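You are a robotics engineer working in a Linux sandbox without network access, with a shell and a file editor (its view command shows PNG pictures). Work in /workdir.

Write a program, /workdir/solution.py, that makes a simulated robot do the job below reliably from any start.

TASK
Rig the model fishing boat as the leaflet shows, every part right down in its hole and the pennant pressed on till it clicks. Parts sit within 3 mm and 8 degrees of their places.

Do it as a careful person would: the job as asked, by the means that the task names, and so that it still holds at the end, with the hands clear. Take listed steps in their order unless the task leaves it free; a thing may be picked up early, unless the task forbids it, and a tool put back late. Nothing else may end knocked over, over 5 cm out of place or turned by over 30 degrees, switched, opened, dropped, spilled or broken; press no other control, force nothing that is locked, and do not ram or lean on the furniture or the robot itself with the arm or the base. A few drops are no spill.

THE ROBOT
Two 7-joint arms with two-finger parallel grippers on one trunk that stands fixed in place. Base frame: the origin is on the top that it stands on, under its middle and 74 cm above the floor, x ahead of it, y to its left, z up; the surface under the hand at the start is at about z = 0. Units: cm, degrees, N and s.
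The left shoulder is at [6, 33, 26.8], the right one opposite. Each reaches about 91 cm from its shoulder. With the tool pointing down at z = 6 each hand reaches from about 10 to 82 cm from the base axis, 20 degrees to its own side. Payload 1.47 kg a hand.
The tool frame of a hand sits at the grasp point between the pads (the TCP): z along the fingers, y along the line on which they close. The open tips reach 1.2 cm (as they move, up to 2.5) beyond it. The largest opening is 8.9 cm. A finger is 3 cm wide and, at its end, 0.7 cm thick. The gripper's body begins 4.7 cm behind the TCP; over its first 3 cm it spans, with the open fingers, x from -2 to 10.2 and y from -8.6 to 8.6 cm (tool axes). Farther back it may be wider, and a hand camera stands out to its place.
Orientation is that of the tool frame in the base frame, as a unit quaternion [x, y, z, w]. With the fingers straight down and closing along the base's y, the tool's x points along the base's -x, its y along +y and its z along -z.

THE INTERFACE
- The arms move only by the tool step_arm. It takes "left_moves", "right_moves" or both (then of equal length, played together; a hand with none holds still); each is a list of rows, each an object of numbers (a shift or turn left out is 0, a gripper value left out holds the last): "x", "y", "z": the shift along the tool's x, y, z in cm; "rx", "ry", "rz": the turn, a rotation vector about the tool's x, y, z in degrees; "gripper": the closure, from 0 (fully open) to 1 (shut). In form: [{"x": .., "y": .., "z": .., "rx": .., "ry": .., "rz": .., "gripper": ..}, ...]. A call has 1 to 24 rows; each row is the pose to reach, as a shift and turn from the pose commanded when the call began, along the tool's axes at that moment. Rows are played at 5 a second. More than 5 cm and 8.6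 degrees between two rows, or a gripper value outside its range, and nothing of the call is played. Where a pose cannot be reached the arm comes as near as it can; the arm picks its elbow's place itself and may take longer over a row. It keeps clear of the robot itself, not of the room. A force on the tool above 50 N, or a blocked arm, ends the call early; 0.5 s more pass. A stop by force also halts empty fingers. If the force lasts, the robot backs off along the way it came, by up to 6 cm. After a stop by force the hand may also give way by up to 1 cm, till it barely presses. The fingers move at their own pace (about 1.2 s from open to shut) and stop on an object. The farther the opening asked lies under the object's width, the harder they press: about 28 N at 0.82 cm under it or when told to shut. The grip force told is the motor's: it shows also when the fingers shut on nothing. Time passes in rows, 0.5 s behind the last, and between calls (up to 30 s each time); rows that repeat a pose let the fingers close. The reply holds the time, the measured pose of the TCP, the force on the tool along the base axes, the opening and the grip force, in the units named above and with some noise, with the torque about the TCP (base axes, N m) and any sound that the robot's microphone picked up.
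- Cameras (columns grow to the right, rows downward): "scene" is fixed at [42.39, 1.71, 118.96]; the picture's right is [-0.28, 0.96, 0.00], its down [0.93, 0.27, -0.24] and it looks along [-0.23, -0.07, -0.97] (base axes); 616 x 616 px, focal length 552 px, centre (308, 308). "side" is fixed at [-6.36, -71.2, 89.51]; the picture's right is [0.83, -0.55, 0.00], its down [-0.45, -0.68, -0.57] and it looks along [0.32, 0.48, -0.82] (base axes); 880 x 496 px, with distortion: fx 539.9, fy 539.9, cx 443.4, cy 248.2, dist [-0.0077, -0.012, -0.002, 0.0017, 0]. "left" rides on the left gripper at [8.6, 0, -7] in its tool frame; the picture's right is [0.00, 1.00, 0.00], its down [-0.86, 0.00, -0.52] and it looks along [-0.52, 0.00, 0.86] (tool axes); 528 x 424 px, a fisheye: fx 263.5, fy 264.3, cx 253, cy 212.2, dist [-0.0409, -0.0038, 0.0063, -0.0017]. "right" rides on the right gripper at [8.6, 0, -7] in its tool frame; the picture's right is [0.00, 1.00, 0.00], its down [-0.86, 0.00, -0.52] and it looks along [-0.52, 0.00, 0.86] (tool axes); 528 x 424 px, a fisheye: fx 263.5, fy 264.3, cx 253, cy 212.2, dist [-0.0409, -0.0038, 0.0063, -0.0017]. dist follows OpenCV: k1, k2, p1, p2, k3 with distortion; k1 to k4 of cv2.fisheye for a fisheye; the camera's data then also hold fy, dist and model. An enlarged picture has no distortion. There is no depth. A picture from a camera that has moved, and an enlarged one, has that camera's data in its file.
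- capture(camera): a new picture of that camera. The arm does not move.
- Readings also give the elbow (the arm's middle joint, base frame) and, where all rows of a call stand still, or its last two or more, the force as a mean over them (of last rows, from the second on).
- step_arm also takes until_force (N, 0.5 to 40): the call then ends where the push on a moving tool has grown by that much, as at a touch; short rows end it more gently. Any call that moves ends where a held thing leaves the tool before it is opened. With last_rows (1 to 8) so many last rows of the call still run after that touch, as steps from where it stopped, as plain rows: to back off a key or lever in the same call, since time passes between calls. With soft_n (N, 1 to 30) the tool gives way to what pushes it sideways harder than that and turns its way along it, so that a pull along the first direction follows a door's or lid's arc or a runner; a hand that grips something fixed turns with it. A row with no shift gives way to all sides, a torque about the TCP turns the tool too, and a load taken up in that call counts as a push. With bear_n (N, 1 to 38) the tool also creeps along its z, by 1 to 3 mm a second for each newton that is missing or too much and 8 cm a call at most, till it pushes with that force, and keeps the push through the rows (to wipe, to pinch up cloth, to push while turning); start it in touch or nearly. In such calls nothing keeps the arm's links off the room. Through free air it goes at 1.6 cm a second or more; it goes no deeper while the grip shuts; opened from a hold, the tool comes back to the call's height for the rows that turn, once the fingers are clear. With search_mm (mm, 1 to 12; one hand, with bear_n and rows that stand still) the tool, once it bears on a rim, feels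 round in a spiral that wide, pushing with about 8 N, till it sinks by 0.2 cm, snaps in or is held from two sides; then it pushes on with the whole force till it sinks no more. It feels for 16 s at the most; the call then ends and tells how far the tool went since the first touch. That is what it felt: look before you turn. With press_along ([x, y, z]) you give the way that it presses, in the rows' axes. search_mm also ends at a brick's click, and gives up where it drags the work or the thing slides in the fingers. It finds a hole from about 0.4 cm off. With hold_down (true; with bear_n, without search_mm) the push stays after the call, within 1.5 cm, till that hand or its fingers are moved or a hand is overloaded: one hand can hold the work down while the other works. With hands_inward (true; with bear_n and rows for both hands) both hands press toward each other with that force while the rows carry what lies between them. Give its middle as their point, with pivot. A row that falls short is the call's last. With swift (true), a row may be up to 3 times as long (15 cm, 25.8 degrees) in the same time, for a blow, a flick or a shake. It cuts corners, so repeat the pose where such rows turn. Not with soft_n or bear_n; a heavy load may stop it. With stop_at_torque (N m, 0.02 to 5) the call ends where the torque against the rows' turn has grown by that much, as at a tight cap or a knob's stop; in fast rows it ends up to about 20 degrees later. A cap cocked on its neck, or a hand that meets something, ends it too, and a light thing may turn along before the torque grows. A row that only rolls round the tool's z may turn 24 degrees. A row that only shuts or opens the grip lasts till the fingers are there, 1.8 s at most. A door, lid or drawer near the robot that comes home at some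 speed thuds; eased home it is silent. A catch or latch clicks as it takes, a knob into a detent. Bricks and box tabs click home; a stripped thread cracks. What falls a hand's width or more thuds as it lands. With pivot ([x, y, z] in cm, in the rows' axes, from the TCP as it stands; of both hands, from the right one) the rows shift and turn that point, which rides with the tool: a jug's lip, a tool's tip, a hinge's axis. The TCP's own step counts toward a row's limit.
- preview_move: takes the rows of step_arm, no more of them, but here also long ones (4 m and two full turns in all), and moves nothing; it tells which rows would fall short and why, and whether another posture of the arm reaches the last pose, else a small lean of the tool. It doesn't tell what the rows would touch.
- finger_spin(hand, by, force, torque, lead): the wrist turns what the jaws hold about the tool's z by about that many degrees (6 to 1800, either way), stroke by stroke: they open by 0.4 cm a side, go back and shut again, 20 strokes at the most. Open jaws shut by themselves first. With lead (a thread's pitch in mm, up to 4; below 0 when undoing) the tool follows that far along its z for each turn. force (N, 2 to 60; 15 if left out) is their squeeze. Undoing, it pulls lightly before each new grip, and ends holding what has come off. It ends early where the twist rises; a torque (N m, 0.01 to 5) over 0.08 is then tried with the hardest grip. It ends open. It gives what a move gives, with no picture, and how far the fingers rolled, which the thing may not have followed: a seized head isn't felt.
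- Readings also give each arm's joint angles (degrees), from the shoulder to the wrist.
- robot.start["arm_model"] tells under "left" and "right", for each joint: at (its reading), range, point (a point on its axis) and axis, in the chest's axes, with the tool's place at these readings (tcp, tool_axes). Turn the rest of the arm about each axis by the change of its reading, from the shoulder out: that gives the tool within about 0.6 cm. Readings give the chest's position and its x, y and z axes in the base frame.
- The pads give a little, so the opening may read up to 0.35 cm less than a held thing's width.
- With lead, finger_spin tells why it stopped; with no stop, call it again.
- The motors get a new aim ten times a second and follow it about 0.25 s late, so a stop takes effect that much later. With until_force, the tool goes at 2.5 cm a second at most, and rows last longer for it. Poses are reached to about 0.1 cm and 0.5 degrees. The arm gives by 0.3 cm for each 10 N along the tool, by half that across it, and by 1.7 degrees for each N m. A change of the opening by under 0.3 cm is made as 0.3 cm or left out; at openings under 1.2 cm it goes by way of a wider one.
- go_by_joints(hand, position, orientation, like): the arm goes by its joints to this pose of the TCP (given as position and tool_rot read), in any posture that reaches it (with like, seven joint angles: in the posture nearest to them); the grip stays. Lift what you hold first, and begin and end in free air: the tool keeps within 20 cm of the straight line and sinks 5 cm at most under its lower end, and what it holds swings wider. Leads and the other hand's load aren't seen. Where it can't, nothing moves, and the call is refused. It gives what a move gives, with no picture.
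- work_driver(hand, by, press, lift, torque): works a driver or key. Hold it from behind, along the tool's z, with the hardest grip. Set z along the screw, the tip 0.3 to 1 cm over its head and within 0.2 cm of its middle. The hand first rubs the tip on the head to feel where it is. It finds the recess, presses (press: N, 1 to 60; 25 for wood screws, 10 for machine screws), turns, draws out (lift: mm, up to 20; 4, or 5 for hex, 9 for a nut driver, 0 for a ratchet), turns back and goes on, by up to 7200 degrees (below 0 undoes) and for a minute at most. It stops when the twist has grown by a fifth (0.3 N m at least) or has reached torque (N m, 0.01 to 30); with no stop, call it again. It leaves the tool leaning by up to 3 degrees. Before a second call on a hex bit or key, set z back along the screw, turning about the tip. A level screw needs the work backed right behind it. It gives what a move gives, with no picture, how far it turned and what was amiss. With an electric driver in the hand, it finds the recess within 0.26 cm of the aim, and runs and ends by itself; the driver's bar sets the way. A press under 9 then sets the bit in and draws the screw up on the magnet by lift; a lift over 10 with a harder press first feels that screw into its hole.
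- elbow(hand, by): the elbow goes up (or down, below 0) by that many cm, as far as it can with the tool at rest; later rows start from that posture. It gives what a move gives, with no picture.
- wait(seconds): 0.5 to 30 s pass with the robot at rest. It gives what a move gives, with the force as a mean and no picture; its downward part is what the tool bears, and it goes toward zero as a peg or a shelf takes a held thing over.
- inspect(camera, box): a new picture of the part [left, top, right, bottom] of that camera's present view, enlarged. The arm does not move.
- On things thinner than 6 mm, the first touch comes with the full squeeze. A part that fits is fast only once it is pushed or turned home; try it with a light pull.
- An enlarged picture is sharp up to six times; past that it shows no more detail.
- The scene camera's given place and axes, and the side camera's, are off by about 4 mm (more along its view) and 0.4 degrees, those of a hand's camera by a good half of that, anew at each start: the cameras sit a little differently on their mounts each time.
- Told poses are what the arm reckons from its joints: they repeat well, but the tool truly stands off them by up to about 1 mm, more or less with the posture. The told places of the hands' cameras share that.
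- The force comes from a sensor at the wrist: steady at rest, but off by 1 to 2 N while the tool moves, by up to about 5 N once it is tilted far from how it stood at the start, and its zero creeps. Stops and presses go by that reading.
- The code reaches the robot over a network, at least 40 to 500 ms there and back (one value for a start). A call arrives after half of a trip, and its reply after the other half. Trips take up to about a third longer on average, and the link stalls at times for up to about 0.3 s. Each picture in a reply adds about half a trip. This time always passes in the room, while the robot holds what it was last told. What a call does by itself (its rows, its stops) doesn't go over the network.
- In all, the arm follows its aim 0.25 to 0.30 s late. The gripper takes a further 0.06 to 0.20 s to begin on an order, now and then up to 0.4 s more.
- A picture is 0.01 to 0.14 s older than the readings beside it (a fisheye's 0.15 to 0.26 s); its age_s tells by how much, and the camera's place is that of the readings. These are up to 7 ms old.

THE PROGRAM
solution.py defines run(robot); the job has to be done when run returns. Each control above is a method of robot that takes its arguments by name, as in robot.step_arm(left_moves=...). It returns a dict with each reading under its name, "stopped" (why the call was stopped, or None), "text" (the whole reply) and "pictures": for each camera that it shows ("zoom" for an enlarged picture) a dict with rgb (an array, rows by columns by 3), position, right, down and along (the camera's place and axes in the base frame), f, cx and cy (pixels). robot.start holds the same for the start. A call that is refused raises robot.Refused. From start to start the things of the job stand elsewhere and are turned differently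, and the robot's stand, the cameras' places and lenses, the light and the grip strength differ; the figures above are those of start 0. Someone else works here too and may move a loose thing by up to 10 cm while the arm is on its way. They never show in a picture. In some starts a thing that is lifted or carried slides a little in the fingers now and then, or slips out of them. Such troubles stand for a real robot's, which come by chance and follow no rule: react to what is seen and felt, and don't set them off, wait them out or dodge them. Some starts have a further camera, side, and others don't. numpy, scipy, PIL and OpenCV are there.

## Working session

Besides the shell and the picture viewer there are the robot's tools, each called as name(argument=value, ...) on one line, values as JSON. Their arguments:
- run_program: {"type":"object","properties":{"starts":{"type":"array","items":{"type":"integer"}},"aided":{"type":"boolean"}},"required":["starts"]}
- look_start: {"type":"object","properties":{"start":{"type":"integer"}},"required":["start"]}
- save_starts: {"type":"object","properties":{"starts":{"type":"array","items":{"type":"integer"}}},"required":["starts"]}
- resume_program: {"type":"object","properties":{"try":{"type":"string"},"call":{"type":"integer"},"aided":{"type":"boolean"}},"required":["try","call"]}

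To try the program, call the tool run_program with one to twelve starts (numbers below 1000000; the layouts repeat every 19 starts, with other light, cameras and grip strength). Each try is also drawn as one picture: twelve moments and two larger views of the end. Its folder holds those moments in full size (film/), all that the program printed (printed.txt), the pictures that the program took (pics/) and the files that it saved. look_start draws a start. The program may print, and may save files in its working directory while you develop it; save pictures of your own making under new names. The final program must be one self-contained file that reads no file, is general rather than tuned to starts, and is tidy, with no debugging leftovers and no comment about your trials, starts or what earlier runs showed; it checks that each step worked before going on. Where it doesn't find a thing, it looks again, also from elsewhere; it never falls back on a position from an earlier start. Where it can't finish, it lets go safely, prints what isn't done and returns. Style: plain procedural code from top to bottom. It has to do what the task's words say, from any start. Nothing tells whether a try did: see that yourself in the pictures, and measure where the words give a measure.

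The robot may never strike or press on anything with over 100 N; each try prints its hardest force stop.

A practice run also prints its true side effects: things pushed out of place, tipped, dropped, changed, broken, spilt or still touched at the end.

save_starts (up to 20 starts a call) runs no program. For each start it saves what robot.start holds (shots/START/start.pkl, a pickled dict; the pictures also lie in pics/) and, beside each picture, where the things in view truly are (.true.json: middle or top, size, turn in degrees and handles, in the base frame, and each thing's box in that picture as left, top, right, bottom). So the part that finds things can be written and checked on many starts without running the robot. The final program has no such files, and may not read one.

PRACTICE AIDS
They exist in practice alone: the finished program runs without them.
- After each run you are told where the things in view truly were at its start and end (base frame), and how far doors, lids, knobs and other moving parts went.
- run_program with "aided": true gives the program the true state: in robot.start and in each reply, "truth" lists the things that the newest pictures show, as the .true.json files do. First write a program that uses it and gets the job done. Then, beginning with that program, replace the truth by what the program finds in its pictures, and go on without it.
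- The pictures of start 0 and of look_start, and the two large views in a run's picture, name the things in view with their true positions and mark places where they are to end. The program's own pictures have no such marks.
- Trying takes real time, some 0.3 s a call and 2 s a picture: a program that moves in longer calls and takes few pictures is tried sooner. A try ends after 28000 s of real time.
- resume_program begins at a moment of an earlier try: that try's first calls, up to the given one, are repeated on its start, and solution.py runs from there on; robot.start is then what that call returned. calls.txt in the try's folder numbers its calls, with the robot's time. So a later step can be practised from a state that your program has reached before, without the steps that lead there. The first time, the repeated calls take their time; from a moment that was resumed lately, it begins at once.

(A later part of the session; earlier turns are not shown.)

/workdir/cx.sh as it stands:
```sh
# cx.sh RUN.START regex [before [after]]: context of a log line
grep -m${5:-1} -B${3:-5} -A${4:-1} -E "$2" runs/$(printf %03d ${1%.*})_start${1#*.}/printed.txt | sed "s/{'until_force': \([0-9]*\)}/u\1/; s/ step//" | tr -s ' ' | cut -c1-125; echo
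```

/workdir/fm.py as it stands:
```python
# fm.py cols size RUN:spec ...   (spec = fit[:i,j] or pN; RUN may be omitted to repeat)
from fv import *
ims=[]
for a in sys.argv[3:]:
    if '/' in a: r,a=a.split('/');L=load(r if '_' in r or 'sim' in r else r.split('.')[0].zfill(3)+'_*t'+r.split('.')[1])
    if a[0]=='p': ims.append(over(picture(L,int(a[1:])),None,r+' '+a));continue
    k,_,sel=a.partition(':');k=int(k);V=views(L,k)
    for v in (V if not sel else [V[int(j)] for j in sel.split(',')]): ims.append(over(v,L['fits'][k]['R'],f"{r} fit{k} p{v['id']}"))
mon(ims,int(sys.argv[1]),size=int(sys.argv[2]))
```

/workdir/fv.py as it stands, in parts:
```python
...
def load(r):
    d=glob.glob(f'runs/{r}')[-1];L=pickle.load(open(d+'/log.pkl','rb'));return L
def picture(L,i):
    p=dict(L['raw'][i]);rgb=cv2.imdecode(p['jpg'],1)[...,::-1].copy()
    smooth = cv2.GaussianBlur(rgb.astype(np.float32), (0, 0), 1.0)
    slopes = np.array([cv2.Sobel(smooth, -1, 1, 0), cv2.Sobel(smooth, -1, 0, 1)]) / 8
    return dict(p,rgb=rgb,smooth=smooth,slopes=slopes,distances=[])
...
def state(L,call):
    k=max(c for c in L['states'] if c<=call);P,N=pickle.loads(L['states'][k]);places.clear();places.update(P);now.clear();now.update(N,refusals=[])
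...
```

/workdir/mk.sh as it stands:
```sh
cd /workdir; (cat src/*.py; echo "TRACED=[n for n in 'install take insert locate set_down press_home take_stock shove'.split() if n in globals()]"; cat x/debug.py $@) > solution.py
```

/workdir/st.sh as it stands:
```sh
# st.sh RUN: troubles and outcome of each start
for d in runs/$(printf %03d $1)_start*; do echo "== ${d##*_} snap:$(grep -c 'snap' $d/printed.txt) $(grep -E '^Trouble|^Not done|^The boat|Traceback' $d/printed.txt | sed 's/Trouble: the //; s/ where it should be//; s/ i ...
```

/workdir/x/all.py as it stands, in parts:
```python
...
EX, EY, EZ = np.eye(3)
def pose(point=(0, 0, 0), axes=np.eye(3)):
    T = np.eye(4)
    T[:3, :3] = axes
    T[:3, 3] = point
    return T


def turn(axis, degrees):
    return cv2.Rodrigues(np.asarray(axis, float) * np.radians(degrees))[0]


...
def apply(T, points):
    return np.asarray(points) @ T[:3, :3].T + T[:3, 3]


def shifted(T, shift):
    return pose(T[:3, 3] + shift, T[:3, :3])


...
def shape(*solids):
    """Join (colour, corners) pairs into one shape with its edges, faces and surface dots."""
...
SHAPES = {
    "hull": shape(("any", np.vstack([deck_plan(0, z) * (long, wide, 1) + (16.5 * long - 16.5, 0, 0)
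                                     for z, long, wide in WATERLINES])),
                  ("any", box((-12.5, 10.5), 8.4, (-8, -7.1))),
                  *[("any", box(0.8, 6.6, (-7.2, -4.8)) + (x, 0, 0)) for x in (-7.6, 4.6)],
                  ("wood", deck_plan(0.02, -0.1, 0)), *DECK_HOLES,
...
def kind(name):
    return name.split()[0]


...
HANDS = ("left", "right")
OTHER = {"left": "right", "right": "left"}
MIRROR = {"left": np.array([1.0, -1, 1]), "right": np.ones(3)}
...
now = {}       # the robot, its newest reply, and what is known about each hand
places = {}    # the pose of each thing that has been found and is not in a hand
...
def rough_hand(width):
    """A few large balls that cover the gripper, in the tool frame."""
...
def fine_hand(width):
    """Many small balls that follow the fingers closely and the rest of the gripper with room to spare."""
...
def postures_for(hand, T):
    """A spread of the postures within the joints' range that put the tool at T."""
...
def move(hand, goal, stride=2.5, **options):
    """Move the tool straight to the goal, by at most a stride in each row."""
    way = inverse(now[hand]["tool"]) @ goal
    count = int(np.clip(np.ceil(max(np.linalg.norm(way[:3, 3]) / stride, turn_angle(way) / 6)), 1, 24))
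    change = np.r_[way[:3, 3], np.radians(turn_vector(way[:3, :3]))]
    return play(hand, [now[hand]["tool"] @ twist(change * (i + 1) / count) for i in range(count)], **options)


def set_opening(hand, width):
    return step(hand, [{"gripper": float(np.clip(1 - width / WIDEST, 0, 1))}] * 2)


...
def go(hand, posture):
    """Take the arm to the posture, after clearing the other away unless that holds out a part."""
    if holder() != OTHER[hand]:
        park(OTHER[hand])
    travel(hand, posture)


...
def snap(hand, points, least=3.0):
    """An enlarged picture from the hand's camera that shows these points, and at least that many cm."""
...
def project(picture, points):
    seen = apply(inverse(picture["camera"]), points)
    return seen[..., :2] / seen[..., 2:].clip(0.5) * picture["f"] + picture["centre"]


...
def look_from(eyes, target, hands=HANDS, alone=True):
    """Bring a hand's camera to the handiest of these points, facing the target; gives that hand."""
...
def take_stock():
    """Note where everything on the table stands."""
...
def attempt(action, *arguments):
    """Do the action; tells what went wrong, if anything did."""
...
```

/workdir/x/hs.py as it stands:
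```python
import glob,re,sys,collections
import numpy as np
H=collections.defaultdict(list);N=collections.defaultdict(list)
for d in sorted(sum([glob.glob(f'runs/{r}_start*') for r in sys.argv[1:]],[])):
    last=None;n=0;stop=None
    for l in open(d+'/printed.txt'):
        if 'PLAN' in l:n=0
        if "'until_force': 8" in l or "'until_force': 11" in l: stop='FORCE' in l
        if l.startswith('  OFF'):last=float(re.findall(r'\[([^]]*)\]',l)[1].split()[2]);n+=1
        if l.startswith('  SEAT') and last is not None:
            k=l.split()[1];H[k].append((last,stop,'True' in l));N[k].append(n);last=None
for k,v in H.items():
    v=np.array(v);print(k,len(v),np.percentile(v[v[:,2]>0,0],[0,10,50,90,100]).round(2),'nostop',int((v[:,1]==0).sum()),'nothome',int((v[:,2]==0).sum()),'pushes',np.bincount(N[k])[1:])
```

```bash
cd /workdir && sh st.sh 45 | cut -c1-200; for f in runs/045_start*/printed.txt; do echo -n "$(grep -c REFUSED $f)/$(grep -c "snap'\|click" $f)/$(grep -c thud $f) "; done; python3 x/hs.py 045 | cut -c1-120; cat src/b_models.py
```

```text
== start100 snap:1 cask is not. The boat is rigged. 
== start101 snap:1 The boat is rigged. 
== start102 snap:1 left hand has fallen short. pennant has slid. The boat is rigged. 
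== start103 snap:1 The boat is rigged. 
== start104 snap:1 tiller is not. right hand has met something. pennant has slid. The boat is rigged. 
== start105 snap:1 tiller is not. windlass has slid. The boat is rigged. 
== start106 snap:1 The boat is rigged. 
== start107 snap:1 The boat is rigged. 
== start108 snap:1 The boat is rigged. 
== start109 snap:1 tiller has slid. deckhouse has slid. fingers have not got the cask. right hand has fallen short. fingers have not got the cask. mainsail has slid. pennant has slid. The boat is rigg
== start114 snap:1 rudder has slipped out. pennant has slid. The boat is rigged. 
== start117 snap:1 deckhouse is not. The boat is rigged. 
0/1/0 0/1/0 3/1/0 0/1/0 0/1/0 0/1/0 0/1/0 0/1/0 0/1/0 0/1/0 3/1/1 3/1/0 rudder 12 [-0.11 -0.11 -0.07  0.03  0.04] nostop 0 nothome 0 pushes [10  2]
tiller 12 [-0.29 -0.17 -0.04  0.02  0.05] nostop 2 nothome 0 pushes [11  0  0  1]
deckhouse 12 [-0.13 -0.08 -0.04  0.04  0.04] nostop 0 nothome 0 pushes [8 2 0 0 0 2]
hatch 12 [-0.13 -0.12 -0.07 -0.01  0.05] nostop 0 nothome 0 pushes [4 1 0 5 0 1 0 0 0 1]
cask 12 [-0.11 -0.1  -0.06  0.05  0.07] nostop 0 nothome 0 pushes [12]
windlass 12 [-0.24 -0.21 -0.12  0.01  0.48] nostop 0 nothome 0 pushes [5 5 0 0 0 0 0 0 1 0 1]
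mizzen 12 [-0.15 -0.14 -0.11 -0.03  0.01] nostop 1 nothome 0 pushes [10  1  0  0  0  1]
mainsail 12 [-0.16 -0.14 -0.1  -0.04 -0.03] nostop 2 nothome 0 pushes [11  1]
jib 12 [-0.15 -0.13 -0.09 -0.07 -0.05] nostop 0 nothome 0 pushes [10  2]
pole 24 [-0.36 -0.24 -0.1  -0.06  0.01] nostop 2 nothome 0 pushes [23  1]
pennant 12 [-0.01  0.06  0.12  0.17  0.25] nostop 1 nothome 0 pushes [9 2 0 1]
# ---------------------------------------------------------------- the kit and what stands around it
# A part's origin lies on the axis of its peg or socket, level with the face it sits on; x is forward.


def spot(x, y, size):
    """The dark mouth of a round (diameter) or square (two sides) hole."""
    if np.isscalar(size):
        return "dark", lathe([(size / 2, -0.01), (size / 2, 0.008)], (x, y, 0), sides=16)
    return "dark", box(*size, (-0.01, 0.008)) + (x, y, 0)


def round_peg(radius, length):
    return lathe([(radius, 0), (radius, 0.13 - length), (radius - 0.1, -length)])


def collar(radius, height):
    return lathe([(radius, 0), (radius, height - 0.06), (radius - 0.06, height)])


def deck_plan(inset, *heights):
    """Corners round the outline of the deck, drawn in by the inset, at each of the heights."""
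    half = (3.22, 3.93, 4.52, 4.98, 5.28, 5.46, 5.5, 5.39, 5.02, 4.35, 3.36, 1.95, 0.25)
    side = np.column_stack([np.linspace(-1, 1, 13) * (16.5 - inset), np.subtract(half, inset)])
    return np.array([(x, y, z) for z in heights for x, y in np.vstack([side, side[::-1] * (1, -1)])])


def gaff_rig(colour, boom, throat, peak):
    """Boom, gaff and cloth of a four-cornered sail."""
    return (("brown", rod((0, 0, 4.6), (-boom, 0, 5), 0.235)), ("brown", rod((0, 0, throat), (peak[0], 0, peak[1]), 0.195)),
            (colour, plate([(0, 4.6), (0.3 - boom, 5), peak, (0, throat)], 0.2)))


def finger_layer(half, base, tip, rounding, inner, outer):
    side = [(half, base), (half, tip - rounding), (half - 0.3 * rounding, tip - 0.3 * rounding),
            (half - rounding, tip)]
    return "black", plate(side + [(-x, z) for x, z in side], (inner, outer))


HOLES = {"rudder": (0.72, 0.72), "mizzen": (0.82, 0.82), "deckhouse": (1.62, 2.42), "hatch": (2.82, 3.22),
         "mainsail": (1.02, 1.02), "windlass": (0.72, 2.02), "jib": (2.02, 0.82), "cask": 0.82, "pole": 0.62}

# In the leaflet's order: what each part goes on, and where.
SEATS = {
    "rudder": ("hull", pose((-15.3, 0, 0))),
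    "tiller": ("rudder", pose((-2.1, 0, 1.2))),
    "deckhouse": ("hull", pose((-7.1, 0, 0))),
    "hatch": ("hull", pose((-1.7, 0, 0))),
    "cask": ("hull", pose((-3.9, -3.9, 0))),
    "windlass": ("hull", pose((7.9, 0, 0))),
    "mizzen": ("hull", pose((-10.9, 0, 0))),
    "mainsail": ("hull", pose((3.5, 0, 0))),
    "jib": ("hull", pose((12.1, 0, 0))),
    "pole 1": ("hull", pose((3.5, -3.8, 0))),
    "pole 2": ("hull", pose((3.5, 3.8, 0))),
    "pennant": ("mainsail", pose((0, 0, 18.4)))}

RAKE = turn(EY, -1.9)    # a mast leans in its hole under the weight of its sail

# The slot that each part has in its rack.
SLOTS = {
    "rudder": ("sail_rack", pose((6.55, -8, 4.6))),
    "mizzen": ("sail_rack", pose((7, -2.5, 0), RAKE)),
    "mainsail": ("sail_rack", pose((7, 8.5, 0), RAKE)),
    "jib": ("sail_rack", pose((-0.8, 3, 0))),
    "pole 1": ("sail_rack", pose((-6, -8, 0))),
    "pole 2": ("sail_rack", pose((-6, -2.5, 0))),
    "tiller": ("fittings_rack", pose((-5.5, -7, 0))),
    "pennant": ("fittings_rack", pose((5, -7, 0))),
    "deckhouse": ("fittings_rack", pose((-3.9, 7.5, 0))),
    "hatch": ("fittings_rack", pose((4, 7.5, 0))),
    "windlass": ("fittings_rack", pose((-3.9, 0, 0))),
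    "cask": ("fittings_rack", pose((4, 0, 0)))}
FITTINGS = ("deckhouse", "hatch", "windlass", "cask")

DECK_HOLES = [spot(*T[:2, 3], HOLES[name.split()[0]]) for name, (on, T) in SEATS.items() if on == "hull"]
WATERLINES = ((-0.05, 1, 1), (-2, 1, 1), (-3.5, 0.97, 0.86), (-5, 0.92, 0.55), (-6.2, 0.86, 0.08))

SHAPES = {
    "hull": shape(("any", np.vstack([deck_plan(0, z) * (long, wide, 1) + (16.5 * long - 16.5, 0, 0)
                                     for z, long, wide in WATERLINES])),
                  ("any", box((-12.5, 10.5), 8.4, (-8, -7.1))),
                  *[("any", box(0.8, 6.6, (-7.2, -4.8)) + (x, 0, 0)) for x in (-7.6, 4.6)],
                  ("wood", deck_plan(0.02, -0.1, 0)), *DECK_HOLES,
                  *[("white", rod(a, b, 0.175, 6)) for a, b in zip(deck_plan(0, 0), deck_plan(0, 0, 0)[1:])]),
    "sail_rack": shape(("wood", box(19, 21, (-2.4, 0), 0.06))),
    "fittings_rack": shape(("wood", box(14, 21, (-2.4, 0), 0.06)),
                           *[spot(*SLOTS[name][1][:2, 3], HOLES[name]) for name in FITTINGS],
                           *[("any", peg(0.5, 0.5, 0.9, SLOTS[name][1][:3, 3])) for name in ("tiller", "pennant")]),
    "rudder": shape(("white", box((-2.8, 0.6), 1.2, (0, 1.2), 0.07)), ("white", peg(0.8, 0.8, 1.7, (-2.1, 0, 1))),
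                    ("red", peg(0.7, 0.7, -1.35)), ("red", box((-2.8, -1.54), 0.5, (-6.6, 0.1))),
                    ("red", plate([(-2.8, -1.2), (-4.6, -4), (-4.6, -6.6), (-1.54, -6.6), (-1.54, -1.2)], 0.5))),
    "tiller": shape(("dark", box(1.77, 1.77, (0, 1.3), 0.03)), ("black", box(0.8, 0.8, (-0.004, 1.304))),
                    ("dark", box((0.5, 4.97), 0.58, (0.06, 1.24), 0.12))),
    "deckhouse": shape(("red", box(3.6, 4, (2.17, 2.6), 0.12)), ("white", box(3.2, 3.6, (0, 2.3), 0.05)),
                       ("white", peg(1.6, 2.4, -1.2)),
                       *[("black", rod((x, -1.82, 1.25), (x, 1.82, 1.25), 0.3)) for x in (-0.7, 0.7)]),
    "hatch": shape(("green", box(3.6, 4, (0, 1.4), 0.09)), ("green", peg(2.8, 3.2, -1)),
                   *[("wood", box(x, 4, (1.38, 1.5))) for x in ((0.8, 1.2), (-1.2, -0.8))]),
    "cask": shape(("brown", lathe([(0.79, 0), (0.91, 0.6), (0.93, 1.2), (0.91, 1.8), (0.79, 2.39)])),
                  ("brown", round_peg(0.4, 1.2)),
                  *[("black", lathe([(0.935, z - 0.11), (0.935, z + 0.11)])) for z in (0.55, 1.83)]),
    "windlass": shape(("black", box(1.4, 3.6, (0, 0.4), 0.07)), ("black", peg(0.7, 2, -1.2)),
                      *[("black", box(1.2, y, (0.2, 1.91), 0.08)) for y in ((1.1, 1.5), (-1.5, -1.1))],
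                      *[("yellow", lathe([(0.45, 0), (0.55, y)], (0, 0, 1.24), turn(EX, 90), 12))
                        for y in (1.1, -1.1)]),
    "mizzen": shape(("white", collar(0.75, 0.5)), ("brown", lathe([(0.395, 0.1), (0.315, 13.5)])),
                    ("brown", peg(0.8, 0.8, -1.8)), *gaff_rig("yellow", 7.8, 9, (-4.65, 12.17))),
    "mainsail": shape(("white", collar(0.85, 0.5)), ("brown", lathe([(0.495, 0.1), (0.4, 18.45)])),
                      ("brown", peg(1, 1, -1.8)), ("brown", lathe([(0.25, 18.46), (0.25, 19.25), (0.15, 19.45)])),
                      *[("dark", lathe([(r, z - 0.002), (r, z + 0.01)])) for r, z in ((0.402, 18.45), (0.152, 19.45))],
                      *gaff_rig("red", 12.48, 12.27, (-7.55, 16.62))),
    "jib": shape(("brown", box(2.76, 1.39, (0, 1.37), 0.08)), ("brown", peg(2, 0.8, -1.8)),
                 ("brown", rod((0, 0, 0.75), (8.37, 0, 1.09), 0.295)),
                 ("white", plate([(-3.39, 3.39), (-5.97, 14.46), (7.8, 1.19)], 0.22))),
    "pole": shape(("wood", collar(0.545, 0.45)), ("wood", lathe([(0.405, 0.1), (0.345, 13.5)])),
                  ("white", lathe([(0.345, 13.5), (0.28, 16.5)])), ("wood", round_peg(0.3, 1.8))),
    "pennant": shape(("yellow", lathe([(0.645, 0), (0.645, 1.58), (0.31, 1.95)])),
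                     ("blue", plate([(-3.6, 1), (-0.5, 0.28), (-0.5, 1.72)], 0.16))),
    "bottle": shape(("juice", lathe([(2.6, 0), (2.6, 9.8), (2.3, 11.3), (1.5, 13)])),
                    ("any", lathe([(1.5, 13), (1.5, 16.5)]))),
    "leaflet": shape(("white", plate([(0, 0.6), (13.9, 26.5), (14.1, 26.4), (0.2, 0.5)], 42)),
                     ("any", plate([(0.4, 0), (14.1, 26), (19.3, 0)], 41.6))),
    "clutter": shape(("any", box((-12, 45), (-16, -6), (0, 17))), ("any", box((-12, 45), (-80, -16), (0, 25))),
                     ("any", box((27, 45), (-16, -6), (0, 27)))),
    "foot": shape(("any", lathe([(6.4, 0), (6.4, 1.5)])), ("any", lathe([(4.8, 0), (4.8, 20)]))),
    "post": shape(("any", lathe([(4.8, 0), (4.8, 12)])), ("any", box((-11, 6), 6, (9, 12)))),
    "finger": shape(finger_layer(1.46, -3.65, -0.04, 0.26, 0, 0.19), finger_layer(1.6, -4, 0, 0.26, 0.19, 0.69),
                    finger_layer(0.79, -4.3, -0.78, 0.47, 0.69, 1.39), ("any", box(3.4, (0.1, 4.4), (-9, -3.4)))),
    "palm": shape(("any", np.vstack([box(4, 10, (-5, -4.7)), box(7.6, 10, (-15, -9))])))}


def headings(*angles):
    return [turn(EZ, angle - 90) for angle in angles]


# Where the pads may take a part: the point between them, the turns that give the line on which
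# they close, the part's width there, and how much less that grip is liked.
ACROSS, LENGTHWISE, ANY_WAY = headings(90, 270), headings(0, 180), headings(*range(0, 360, 30))
END_TO_END = [turn(EX, 90), turn(EX, -90)]
GRIPS = {
    "rudder": [((-0.9, 0, 0.95), ACROSS, 1.2, 0), ((-1.1, 0, 0.9), LENGTHWISE, 3.4, 1)],
    "tiller": [((0, 0, 0.95), ACROSS, 1.8, 0)],
    "deckhouse": [((0, 0, 2.4), LENGTHWISE, 3.6, 0), ((0, 0, 2.4), ACROSS, 4, 0)],
    "hatch": [((0, 0, 0.95), LENGTHWISE, 3.6, 0), ((0, 0, 0.95), ACROSS, 4, 0)],
    "cask": [((0, 0, 1.4), ANY_WAY, 1.87, 0)],
    "windlass": [((0, 0, 1.4), ACROSS, 3, 0), ((0, 0, 1.4), LENGTHWISE, 1.2, 0)],
    "mizzen": [((0, 0, 10), ACROSS, 0.7, 0), ((0, 0, 12.6), ANY_WAY, 0.67, 0.4)],
    "mainsail": [((0, 0, 15.8), ACROSS, 0.88, 0), ((0, 0, 17), ANY_WAY, 0.87, 0.3)],
    "jib": [((0, 0, 0.95), ACROSS, 1.4, 0), ((0, 0, 6.6), ACROSS, 0.2, 0), ((-3.3, 0, 9.8), ACROSS, 0.2, 0.6)],
    "pole": [((0, 0, 12.8), ANY_WAY, 0.72, 0), ((0, 0, 14.8), ANY_WAY, 0.7, 0.3)],
    "pennant": [((0, 0, 1.3), ACROSS, 1.29, 0), ((0, 0, 1.3), headings(60, 120, 240, 300), 1.29, 0.5)]}

# More grips, good only for picking a part up and holding it out to the other hand.
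HANDLES = {
    "rudder": [((-3.1, 0, -5), ACROSS, 0.5, 0), *[((-3.07, y, -5.3), LENGTHWISE, 3.06, 1) for y in (-0.15, 0.15)]],
    "tiller": [((3.8, 0, 0.65), ACROSS, 0.58, 0), ((3.8, 0, 0.65), END_TO_END, 1.18, 0)],
    "deckhouse": [((0, 0, -0.8), LENGTHWISE, 1.6, 0), ((0, 0, -0.8), ACROSS, 2.4, 0),
                  ((0, 0, 0.7), END_TO_END, 3.8, 1)],
    "hatch": [((0, 0, -0.7), LENGTHWISE, 2.8, 0), ((0, 0, -0.7), ACROSS, 3.2, 0), ((0, 0, 0.25), END_TO_END, 2.5, 1)],
    "cask": [((0, 0, -0.7), ANY_WAY, 0.8, 0), ((0, 0, -0.6), headings(*range(0, 360, 10)), 1.87, 1),
             ((0, 0, 0.6), END_TO_END, 3.6, 1)],
    "windlass": [((0, 0, -0.8), LENGTHWISE, 0.7, 0), ((0, 0, -0.8), ACROSS, 2, 0), ((0, 0, 0.3), END_TO_END, 3, 1)],
    "mizzen": [((0, 0, 2.5), ANY_WAY, 0.77, 0), ((0, 0, 0), ANY_WAY, 1.5, 2), ((-4.6, 0, 8), ACROSS, 0.2, 1),
               ((0, 0, 7), ACROSS, 0.72, 1)],
    "mainsail": [((0, 0, 2.5), ANY_WAY, 0.97, 0), ((0, 0, 0), ANY_WAY, 1.7, 2), ((-8.5, 0, 9.5), ACROSS, 0.2, 1),
                 ((0, 0, 8.5), ACROSS, 0.9, 1)],
    "jib": [((0, 0, -1.2), LENGTHWISE, 2, 0), ((0, 0, -1.2), ACROSS, 0.8, 0), ((6, 0, 1), ACROSS, 0.6, 1),
            ((-0.4, 0, -0.2), END_TO_END, 3.17, 1)],
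    "pole": [((0, 0, z), ANY_WAY, 0.77, 0) for z in (3, 8, 10.5)],
    "pennant": [((-2.3, 0, 1), ACROSS, 0.16, 0), ((0, 0, 1), END_TO_END, 1.95, 1)]}

# How far each part goes in from the first touch.
STROKES = {"rudder": 1.4, "tiller": 1.5, "deckhouse": 1.2, "hatch": 1.0, "cask": 1.2, "windlass": 1.2,
           "mizzen": 1.8, "mainsail": 1.8, "jib": 1.8, "pole": 1.8, "pennant": 1.1}

TOPS = ("hull", "fittings_rack", "sail_rack")
ROUND = ("cask", "pole", "bottle")
REVERSIBLE = ("deckhouse", "hatch", "windlass")


def kind(name):
    return name.split()[0]


def same_turns(name, every=30):
    """The turns about its own axis under which a thing looks and fits the same."""
    every = every if kind(name) in ROUND else 180 if name in REVERSIBLE else 360
    return [pose(axes=turn(EZ, angle)) for angle in range(0, 360, every)]


@functools.cache
def rest_poses(name):
    """The ways in which a thing can rest on a level top at z = 0, with its middle over the origin."""
    body = SHAPES[kind(name)]
    downs = [-EZ]
    if name in SEATS:
        centre = body["dots"].mean(0)
        faces = ConvexHull(body["corners"]).equations
        heights = -(faces[:, :3] @ centre + faces[:, 3])
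        downs = []
        for down in faces[np.argsort(heights), :3]:
            nudged = down + 0.07 * unit(np.cross(down, lathe([(1, 0.4), (1, -0.4)], sides=6)))
            met = faces[np.argmax(nudged @ faces[:, :3].T / heights, axis=1), :3]
            twins = np.array([T[:3, :3] @ down for T in same_turns(name, 6)])
            if (met @ twins.T).max(1).min() > 0.99 and all((twins @ known).max() < 0.97 for known in downs):
                downs.append(down)
    poses = []
    for down in downs:
        if kind(name) in ROUND:
            down = np.array([0, np.hypot(*down[:2]), down[2]])
        axes = turn(unit(np.cross(down + 1e-9, -EZ)), np.degrees(np.arccos(np.clip(-down[2], -1, 1))))
        x, y, _ = axes @ body["middle"]
        poses.append(pose((-x, -y, (body["corners"] @ down).max()), axes))
    return poses
```

```bash
cd /workdir && sh cx.sh 45.104 "tiller is not" 6 5; sh cx.sh 45.105 "tiller is not" 4 4;  sh cx.sh 45.104 "has met" 7 2; sh cx.sh 45.102 "fallen short" 7 2; sh cx.sh 45.100 "cask is not" 3 3; sh cx.sh 45.117 "house is not" 3 3
```

```text
 #67 t131 go_b l [55.48, 33.62, 30.9] F[0.4, 0.0, -0.6] w4.29 
 #68 t134 go_b l [24.73, 77.5, 44.62] F[0.3, 0.0, -0.3] w4.29 
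 #69 t136 go_b r [25.63, -17.89, 10.03] F[0.3, 0.7, -0.2] w3.68 
 fit15 tiller p[26] sup 0.88 d [-0.09 -0.33 -0.01] r [ 0. -0. -0.1]
 #71 t140 r [25.56, -18.04, 5.5] F[0.3, 0.3, -0.1] w3.68 u6 
 fit16 tiller p[26, 27] sup 0.47 d [-0.09 -0.33 -0.01] r [ 0. -0. -0.1]
Trouble: the tiller is not where it should be.
 #73 t143 r [25.57, -17.96, 10.02] F[0.1, 0.3, 0.0] w3.68 u20 
> locate tiller [288s]
 #74 t146 go_b r [32.87, -15.05, 27.72] F[0.1, 0.4, 0.1] w3.68 
 #76 t148 go_b r [21.59, -12.64, 27.84] F[0.3, 0.4, 0.2] w3.68 
 #78 t152 go_b r [43.8, -35.86, 34.66] F[0.1, 0.5, 0.0] w3.68 

 #68 t140 go_b l [46.7, 44.25, 29.39] F[0.2, -0.3, 0.5] w4.29 
 #69 t142 go_b l [24.75, 77.44, 44.66] F[0.4, -0.3, 0.7] w4.29 
 #70 t144 go_b r [33.13, 0.96, 10.04] F[0.3, -0.1, -0.3] w3.63 
 fit16 tiller p[26] sup 0.03 d [ 0.03 -0.04 0. ] r [-0. 0. -0.5]
Trouble: the tiller is not where it should be.
> locate tiller [287s]
 #72 t147 go_b r [42.96, -2.05, 27.17] F[0.2, 0.2, -0.7] w3.63 
 #74 t150 go_b r [32.1, 7.06, 27.77] F[-0.4, 0.1, 0.1] w3.63 
 #76 t154 go_b r [51.86, -46.55, 40.73] F[0.1, 0.0, -0.1] w3.63 

 #288 t558 go_b l [29.96, 79.38, 47.02] F[0.4, 0.1, -0.4] w2.8 
 #289 t559 go_b l [24.77, 77.51, 44.61] F[0.2, 0.2, -0.8] w2.8 
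 #290 t562 go_b r [54.78, -46.52, 37.48] F[0.1, 0.7, 0.1] w3.92 
 #291 t564 go_b r [38.86, -30.57, 14.24] F[0.4, 1.1, 0.1] w3.92 
 #292 t564 go_b r [38.58, -32.71, 13.45] F[0.2, 0.8, 0.0] w3.92 
 fit146 windlass p[111] sup 0.76 d [-0.13 0.01 -0.05] r [-0.1 -0.1 0.5]
 #294 t568 r [38.55, -32.77, 8.3] F[-0.3, 0.8, 1.1] w3.92 u6 stopped in row 13 (right hand): FORCE 
Trouble: the right hand has met something.
 #295 t572 r [38.57, -32.7, 14.32] F[0.4, 0.8, -0.2] w3.92 u20 
 PLAN windlass left 2.5 lean 45 45 w 3 tcp [0.58 0. 3.39] x [-0.71 0. 0.71] to [0, 0, 9] 

 #115 t227 go_b r [24.75, -77.45, 44.63] F[-0.6, 0.0, -0.1] w4.44 
 #116 t228 go_b l [23.94, 78.13, 44.65] F[0.3, 0.0, -0.4] w5.84 
 #117 t231 go_b l [57.62, 51.55, 42.37] F[0.3, 0.1, -0.2] w5.84 
 #118 t234 go_b l [53.06, -8.6, 29.7] F[0.6, -0.2, -0.5] w5.84 
 #119 t236 go_b l [47.87, -20.6, 8.54] F[0.3, -0.4, -0.5] w5.84 
 fit41 hatch p[42] sup 0.91 d [ 0.13 -0.07 0.01] r [0. 0. 0.]
 #121 t240 l [47.87, -20.68, 3.71] F[0.7, -0.2, -0.2] w5.84 u6 
Trouble: the left hand has fallen short.
 #122 t243 l [47.81, -20.67, 8.29] F[0.4, -0.3, -0.4] w5.84 u20 
 PLAN hatch right 1.1 lean 0 0 w 4 tcp [ 0. -0. 2.99] x [ 1. -0. -0.] to [0, 0, 9] 

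 #196 t386 l [27.29, -6.55, 23.35] F[0.8, 0.4, 0.0] w2.6 
 #197 t389 go_b l [21.33, -15.14, 9.66] F[0.0, 0.4, 0.0] w2.6 
 fit69 cask p[70] sup 0.50 d [-0.11 -0.22 0.03] r [-0. -0. -0.3]
Trouble: the cask is not where it should be.
> locate cask [664s]
 #199 t392 go_b l [27.97, -10.53, 24.33] F[0.4, 0.2, -0.1] w2.6 
 #201 t395 go_b l [55.22, 27.92, 34.82] F[-0.1, 0.2, -0.2] w2.6 

 fit22 deckhouse p[31] sup 0.95 d [ 0.05 -0.01 -0.09] r [-0. 0. -0.]
 #99 t209 r [42.97, 1.93, 4.29] F[0.4, 0.2, -0.4] w5.79 u6 
 fit23 deckhouse p[31, 32] sup 0.47 d [ 0.05 -0.01 -0.09] r [-0. 0. -0.]
Trouble: the deckhouse is not where it should be.
 #101 t213 r [42.15, 0.63, 10.04] F[0.1, 0.0, -0.3] w5.79 u20 
> locate deckhouse [359s]
 #102 t216 go_b r [27.95, 2.39, 28.87] F[-1.0, 0.9, -0.6] w5.79 
```

```bash
cd /workdir && grep "search bottle\|PLAN windlass" runs/045_start104/printed.txt | cut -c1-200; cat > /tmp/a.py <<'E'
from fv import *
L=load('045_start104'); state(L,296)
print([(n,T[:3,3].round(1)) for n,T in places.items() if 'bottle' in n])
T=now['right']['tool'].copy(); T[:3,3]=(38.55,-32.77,8.3); print(T)
B=fine_hand(3.92); C=apply(T,B[:,:3])
for n in places:
    d=cKDTree(apply(places[n],SHAPES[kind(n)]['crust'])).query(C)[0]-B[:,3]
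    if d.min()<2: print(n,d.min().round(2),B[d.argmin()],C[d.argmin()])
E
python3 /tmp/a.py; python3 fm.py 2 500 45.104/p111 p110
```

```text
  search bottle [3, 4, 8, 9, 10] [(1.19, [30.6, -39.4, 8.2], 1.0), (0.96, [38.8, -39.7, 8.2], 1.0), (0.96, [22.5, -39.6, 8.3], 1.0)]
  PLAN windlass right 2.1  lean 0 0 w 3 tcp [-0.5   0.    3.22] x [ 1. -0. -0.] to [0, 0, 9] 
  PLAN windlass left 2.5  lean 45 45 w 3 tcp [0.58 0.   3.39] x [-0.71  0.    0.71] to [0, 0, 9] 
[('bottle 0', array([ 30.6, -39.4,  -0. ])), ('bottle 1', array([ 38.8, -39.7,  -0. ])), ('bottle 2', array([ 22.5, -39.6,   0. ]))]
[[ -0.33   0.94   0.    38.55]
 [  0.94   0.33  -0.   -32.77]
 [ -0.     0.    -1.     8.3 ]
 [  0.     0.     0.     1.  ]]
bottle 0 1.56 [ 0.   -5.17 -4.71  2.3 ] [ 33.64 -34.45  12.99]
bottle 1 1.66 [ 0.  -2.2 -9.   3.6] [ 36.43 -33.46  17.29]
```

View /workdir/v/a.png

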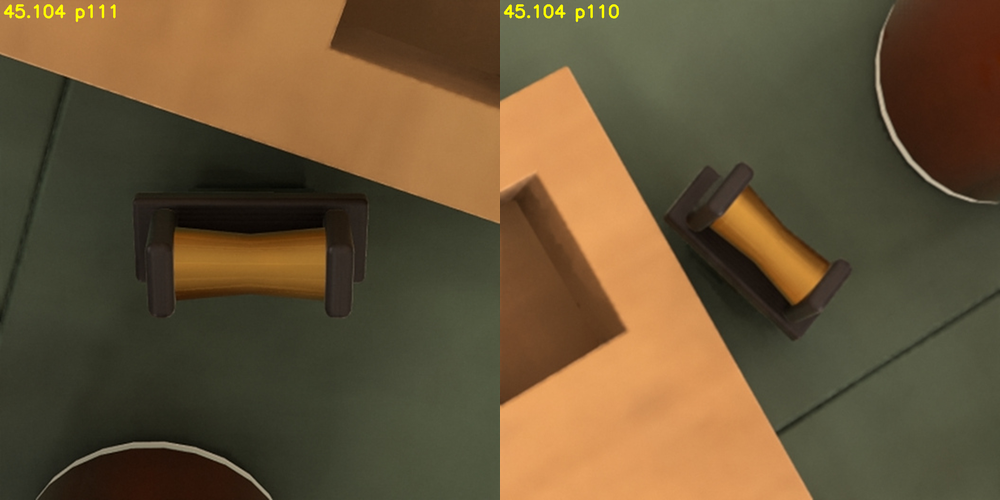

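```bash
cd /workdir && python3 - <<'E'
from fv import *
L=load('045_start104'); state(L,296); print(now['right']['posture'])
open('x/exp16.py','w').write(f'''
def rig():
    for hand in HANDS:
        tool = now[hand]["tool"]
        move(hand, shifted(tool, max(0, 40 - tool[2, 3]) * EZ), 4)
    take_stock(); set_opening("right", 3.9)
    go("right", np.array({now['right']['posture'].tolist()}))
    T = now["right"]["tool"].copy(); T[:3, 3] = (38.55, -32.77, 5)
    attempt(glide, "right", T)
    for eyes in ([(58, -25, 22), (56, -20, 22), (55, -22, 26), (52, -15, 24)], [(15, -20, 20), (18, -18, 20), (16, -15, 22)], [(35, -5, 20), (35, -5, 25)]):
        attempt(look_from, np.array(eyes, float), (36, -36, 15), ["left"], False)
        snap("left", (36, -36, 15), 36)
    for c in ("scene", "side"):
        attempt(lambda: now["robot"]._r.capture(camera=c))
''')
E
sh mk.sh x/exp16.py
```

```text
[  -7.4  -21.7    8.1  153.3    3.7   48.1 -111.4]
```

run_program(starts=[104])

```text
start 104: the program ran to its end; ended at 110 s after 52 calls; force stops 0; side effects: none; picture: runs/046_start104/film.png
truly, at the start (base frame, cm): model boat hull middle [26.6, 10.7, 4.0], turned 111.0 degrees; red mainsail middle [44.9, 40.7, 11.1], turned -91.0 degrees; white jib middle [39.4, 41.4, 8.8], turned -91.0 degrees; yellow mizzen sail middle [33.9, 38.4, 8.2], turned -91.0 degrees; fishing pole middle [28.4, 47.7, 9.8], turned -91.0 degrees; fishing pole middle [33.9, 47.7, 9.8], turned -91.0 degrees; deckhouse middle [17.2, -13.4, 1.9], turned 53.0 degrees; hatch cover middle [46.5, -14.8, 1.2], turned 64.0 degrees; windlass middle [38.4, -32.3, 1.6], turned 109.0 degrees; little cask middle [14.7, -23.1, 1.8], turned 88.0 degrees; rudder middle [28.3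, 37.2, 5.1], turned -91.0 degrees; tiller middle [25.5, -20.1, 3.1], turned -90.0 degrees; blue pennant middle [25.5, -27.0, 3.4], turned -90.0 degrees; brown gift bottle middle [39.0, -39.5, 8.3], turned -76.0 degrees; fittings rack middle [32.5, -23.5, 1.7], turned -90.0 degrees; brown gift bottle middle [30.5, -39.5, 8.3], turned -88.0 degrees
truly, at the end (base frame, cm): model boat hull middle [26.6, 10.7, 4.0], turned 111.0 degrees; red mainsail middle [44.9, 40.7, 11.1], turned -91.0 degrees; white jib middle [39.4, 41.4, 8.8], turned -91.0 degrees; yellow mizzen sail middle [33.9, 38.4, 8.2], turned -91.0 degrees; fishing pole middle [28.4, 47.7, 9.8], turned -91.0 degrees; fishing pole middle [33.9, 47.7, 9.8], turned -91.0 degrees; deckhouse middle [17.2, -13.4, 1.9], turned 53.0 degrees; hatch cover middle [46.5, -14.8, 1.2], turned 64.0 degrees; windlass middle [38.4, -32.3, 1.6], turned 109.0 degrees; little cask middle [14.7, -23.1, 1.8], turned 88.0 degrees; rudder middle [28.3, 37.2, 5.1], turned -91.0 degrees; tiller middle [25.5, -20.1, 3.1], turned -90.0 degrees; blue pennant middle [25.5, -27.0, 3.4], turned -90.0 degrees; bottle carrier middle [26.0, -67.0, 11.2], turned -90.0 degrees; short divider middle [35.4, -92.5, 3.6], turned -90.0 degrees
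```

```bash
cd /workdir && sh mk.sh; grep "until_force\|Trouble" runs/046_start104/printed.txt | cut -c1-150; ls runs/046_start104/pics | grep png | tail -5; python3 - <<'E'
import cv2,glob,numpy as np
f=sorted(glob.glob('runs/046_start104/pics/*.png'))
z=[x for x in f if 'scene' not in x and 'side' not in x][-3:]
cv2.imwrite('v/a.png',np.hstack([cv2.resize(cv2.imread(x),(480,480)) for x in z]))
E
```

```text
  #35 t81 step r [38.59, -32.79, 8.29] F[-0.5, 0.7, 1.3] w3.87 {'until_force': 6} stopped in row 15 (right hand): FORCE 
Trouble: the right hand has met something.
Trouble: no camera can be brought there.
Trouble: no camera can be brought there.
  #43 t95 step r [38.48, -32.68, 14.35] F[0.0, 0.4, 0.0] w3.87 {'until_force': 20}  
046_zoom.png
047_zoom.png
053_zoom.png
055_scene.png
056_side.png
```

View /workdir/v/a.png

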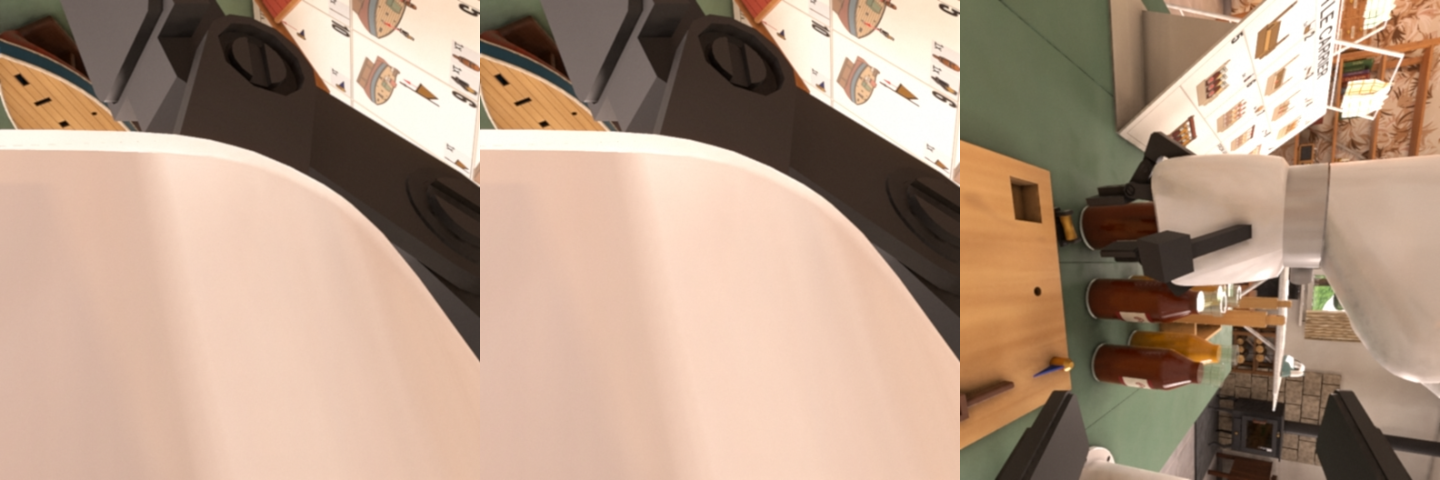

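```bash
cd /workdir && python3 - <<'E'
import cv2,json,numpy as np
ims=[]
for n in ('055_scene','056_side'):
    j=json.load(open(f'runs/046_start104/pics/{n}.json')); im=cv2.imread(f'runs/046_start104/pics/{n}.png')
    d=np.array([38,-36,15])-j['position']; z=d@j['along']; u=int(j['cx']+j['f']*(d@j['right'])/z); v=int(j['cy']+j['f']*(d@j['down'])/z)
    im=cv2.copyMakeBorder(im,100,100,100,100,0); ims.append(cv2.resize(im[v:v+200,u:u+200],(600,600),interpolation=cv2.INTER_CUBIC))
cv2.imwrite('v/a.png',np.hstack(ims))
E
```

```text
(no output)
```

View /workdir/v/a.png

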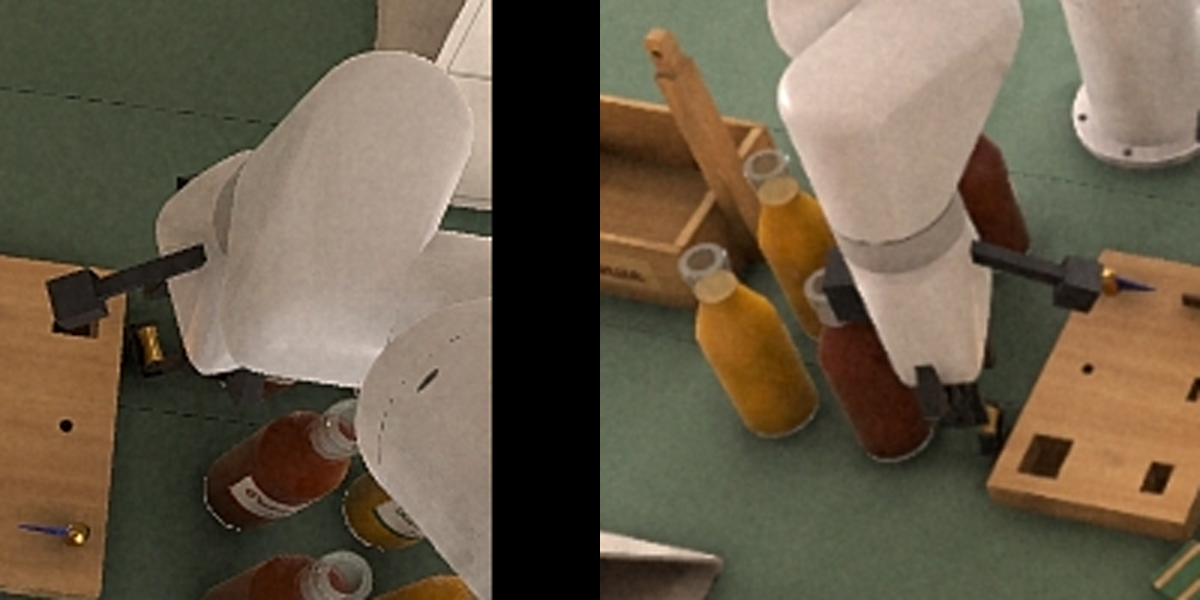

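```bash
cd /workdir && cat > x/exp17.py <<'E'

def rig():
    for hand in HANDS:
        tool = now[hand]["tool"]
        move(hand, shifted(tool, max(0, 40 - tool[2, 3]) * EZ), 4)
    out = []
    for hand in HANDS:
        s = -MIRROR[hand][1]
        for yaw in (0, 90 * s):
            T = pose((35, 10 * s, 40), turn(EZ, yaw) @ turn(EY, 180))
            go(hand, min(postures_for(hand, T), key=strain))
            look_from(np.array([(35, -22 * s, 50), (35, -25 * s, 52), (35, -28 * s, 52)], float), (35, 10 * s, 50), [OTHER[hand]], False)
            p = snap(OTHER[hand], (35, 10 * s, 50), 28)
            out.append((p["id"], now[hand]["tool"], now[hand]["width"]))
    pickle.dump(out, open("out.pkl", "wb"))
E
sh mk.sh x/exp17.py
```

```text
(no output)
```

run_program(starts=[104,0])

```text
start 104: the program ran to its end; ended at 78 s after 41 calls; force stops 0; side effects: none; picture: runs/047_start104/film.png
truly, at the start (base frame, cm): model boat hull middle [26.6, 10.7, 4.0], turned 111.0 degrees; red mainsail middle [44.9, 40.7, 11.1], turned -91.0 degrees; white jib middle [39.4, 41.4, 8.8], turned -91.0 degrees; yellow mizzen sail middle [33.9, 38.4, 8.2], turned -91.0 degrees; fishing pole middle [28.4, 47.7, 9.8], turned -91.0 degrees; fishing pole middle [33.9, 47.7, 9.8], turned -91.0 degrees; deckhouse middle [17.2, -13.4, 1.9], turned 53.0 degrees; hatch cover middle [46.5, -14.8, 1.2], turned 64.0 degrees; windlass middle [38.4, -32.3, 1.6], turned 109.0 degrees; little cask middle [14.7, -23.1, 1.8], turned 88.0 degrees; rudder middle [28.3, 37.2, 5.1], turned -91.0 degrees; tiller middle [25.5, -20.1, 3.1], turned -90.0 degrees; blue pennant middle [25.5, -27.0, 3.4], turned -90.0 degrees; brown gift bottle middle [39.0,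 -39.5, 8.3], turned -76.0 degrees; fittings rack middle [32.5, -23.5, 1.7], turned -90.0 degrees; brown gift bottle middle [30.5, -39.5, 8.3], turned -88.0 degrees
truly, at the end (base frame, cm): model boat hull middle [26.6, 10.7, 4.0], turned 111.0 degrees; red mainsail middle [44.9, 40.7, 11.1], turned -91.0 degrees; white jib middle [39.4, 41.4, 8.8], turned -91.0 degrees; yellow mizzen sail middle [33.9, 38.4, 8.2], turned -91.0 degrees; fishing pole middle [28.4, 47.7, 9.8], turned -91.0 degrees; fishing pole middle [33.9, 47.7, 9.8], turned -91.0 degrees; deckhouse middle [17.2, -13.4, 1.9], turned 53.0 degrees; hatch cover middle [46.5, -14.8, 1.2], turned 64.0 degrees; windlass middle [38.4, -32.3, 1.6], turned 109.0 degrees; little cask middle [14.7, -23.1, 1.8], turned 88.0 degrees; rudder middle [28.3, 37.2, 5.1], turned -91.0 degrees; tiller middle [25.5, -20.1, 3.1], turned -90.0 degrees; blue pennant middle [25.5, -27.0, 3.4], turned -90.0 degrees; bottle carrier middle [26.0, -67.0, 11.2], turned -90.0 degrees; short divider middle [35.4, -92.5, 3.6], turned -90.0 degrees

start 0: the program ran to its end; ended at 71 s after 41 calls; force stops 0; side effects: none; picture: runs/047_start0/film.png
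truly, at the start (base frame, cm): model boat hull middle [22.3, -0.1, 4.0], turned 110.0 degrees; red mainsail middle [42.2, 29.9, 11.1], turned -112.0 degrees; white jib middle [37.3, 32.5, 8.8], turned -112.0 degrees; yellow mizzen sail middle [31.1, 31.7, 8.2], turned -112.0 degrees; fishing pole middle [29.4, 42.4, 9.8], turned -112.0 degrees; fishing pole middle [34.5, 40.3, 9.8], turned -112.0 degrees; deckhouse middle [40.3, -17.2, 1.9], turned -31.0 degrees; hatch cover middle [43.7, -27.9, 1.2], turned -31.0 degrees; windlass middle [28.1, -48.1, 1.6], turned 83.0 degrees; little cask middle [18.8, -48.9, 1.8], turned 31.0 degrees; rudder middle [25.5, 32.5, 5.1], turned -112.0 degrees; tiller middle [21.2, -26.4, 3.1], turned -112.0 degrees; blue pennant middle [18.6, -32.9, 3.4], turned -112.0 degrees; brown gift bottle middle [39.0, -54.5, 8.3], turned -76.0 degrees; brown gift bottle middle [30.5, -54.5, 8.3], turned -88.0 degrees; fittings rack middle [26.4, -32.2, 1.7], turned -112.0 degrees
truly, at the end (base frame, cm): model boat hull middle [22.3, -0.1, 4.0], turned 110.0 degrees; red mainsail middle [42.2, 29.9, 11.1], turned -112.0 degrees; white jib middle [37.3, 32.5, 8.8], turned -112.0 degrees; yellow mizzen sail middle [31.1, 31.7, 8.2], turned -112.0 degrees; fishing pole middle [29.4, 42.4, 9.8], turned -112.0 degrees; fishing pole middle [34.5, 40.3, 9.8], turned -112.0 degrees; deckhouse middle [40.3, -17.2, 1.9], turned -31.0 degrees; hatch cover middle [43.7, -27.9, 1.2], turned -31.0 degrees; windlass middle [28.1, -48.1, 1.6], turned 83.0 degrees; little cask middle [18.8, -48.9, 1.8], turned 31.0 degrees; rudder middle [25.5, 32.5, 5.1], turned -112.0 degrees; tiller middle [21.2, -26.4, 3.1], turned -112.0 degrees; blue pennant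 middle [18.6, -32.9, 3.4], turned -112.0 degrees; bottle carrier middle [26.0, -82.0, 11.2], turned -90.0 degrees; yellow gift bottle middle [22.0, -63.3, 8.3], turned -100.0 degrees; yellow gift bottle middle [30.5, -63.3, 8.3], turned -88.0 degrees
```

```bash
cd /workdir && sh mk.sh; cat > x/hb.py <<'E'
from fv import *
ims=[]
for r,ks in (('047_start104',(0,1,2,3)),('047_start0',(0,3))):
    L=load(r); O=pickle.load(open(f'runs/{r}/out.pkl','rb'))
    for k in ks:
        i,T,w=O[k]; p=picture(L,i); im=p['rgb'].copy()
        for B,col in ((fine_hand(w),(0,255,255)),(rough_hand(w),(255,0,255))):
            m=np.zeros(im.shape[:2],np.uint8)
            for b in B:
                c=apply(T,b[:3]); u=project(p,c); rr=np.linalg.norm(project(p,c+b[3]*p['camera'][:3,0])-u)
                cv2.circle(m,tuple(u.round().astype(int).tolist()),int(round(rr)),255,-1)
            cv2.drawContours(im,cv2.findContours(m,0,1)[0],-1,col,1)
        ax=EX if k%2==0 else EY
        for a in range(-8,9,2):
            for z in range(-16,-5,2): cv2.circle(im,tuple(project(p,apply(T,a*ax+z*EZ-(k%2)*5*EX)).round().astype(int).tolist()),1+(a==0)+(z==-10),(255,0,0),-1)
        ims.append(im)
mon(ims,3,size=500)
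E
python3 x/hb.py
```

```text
(no output)
```

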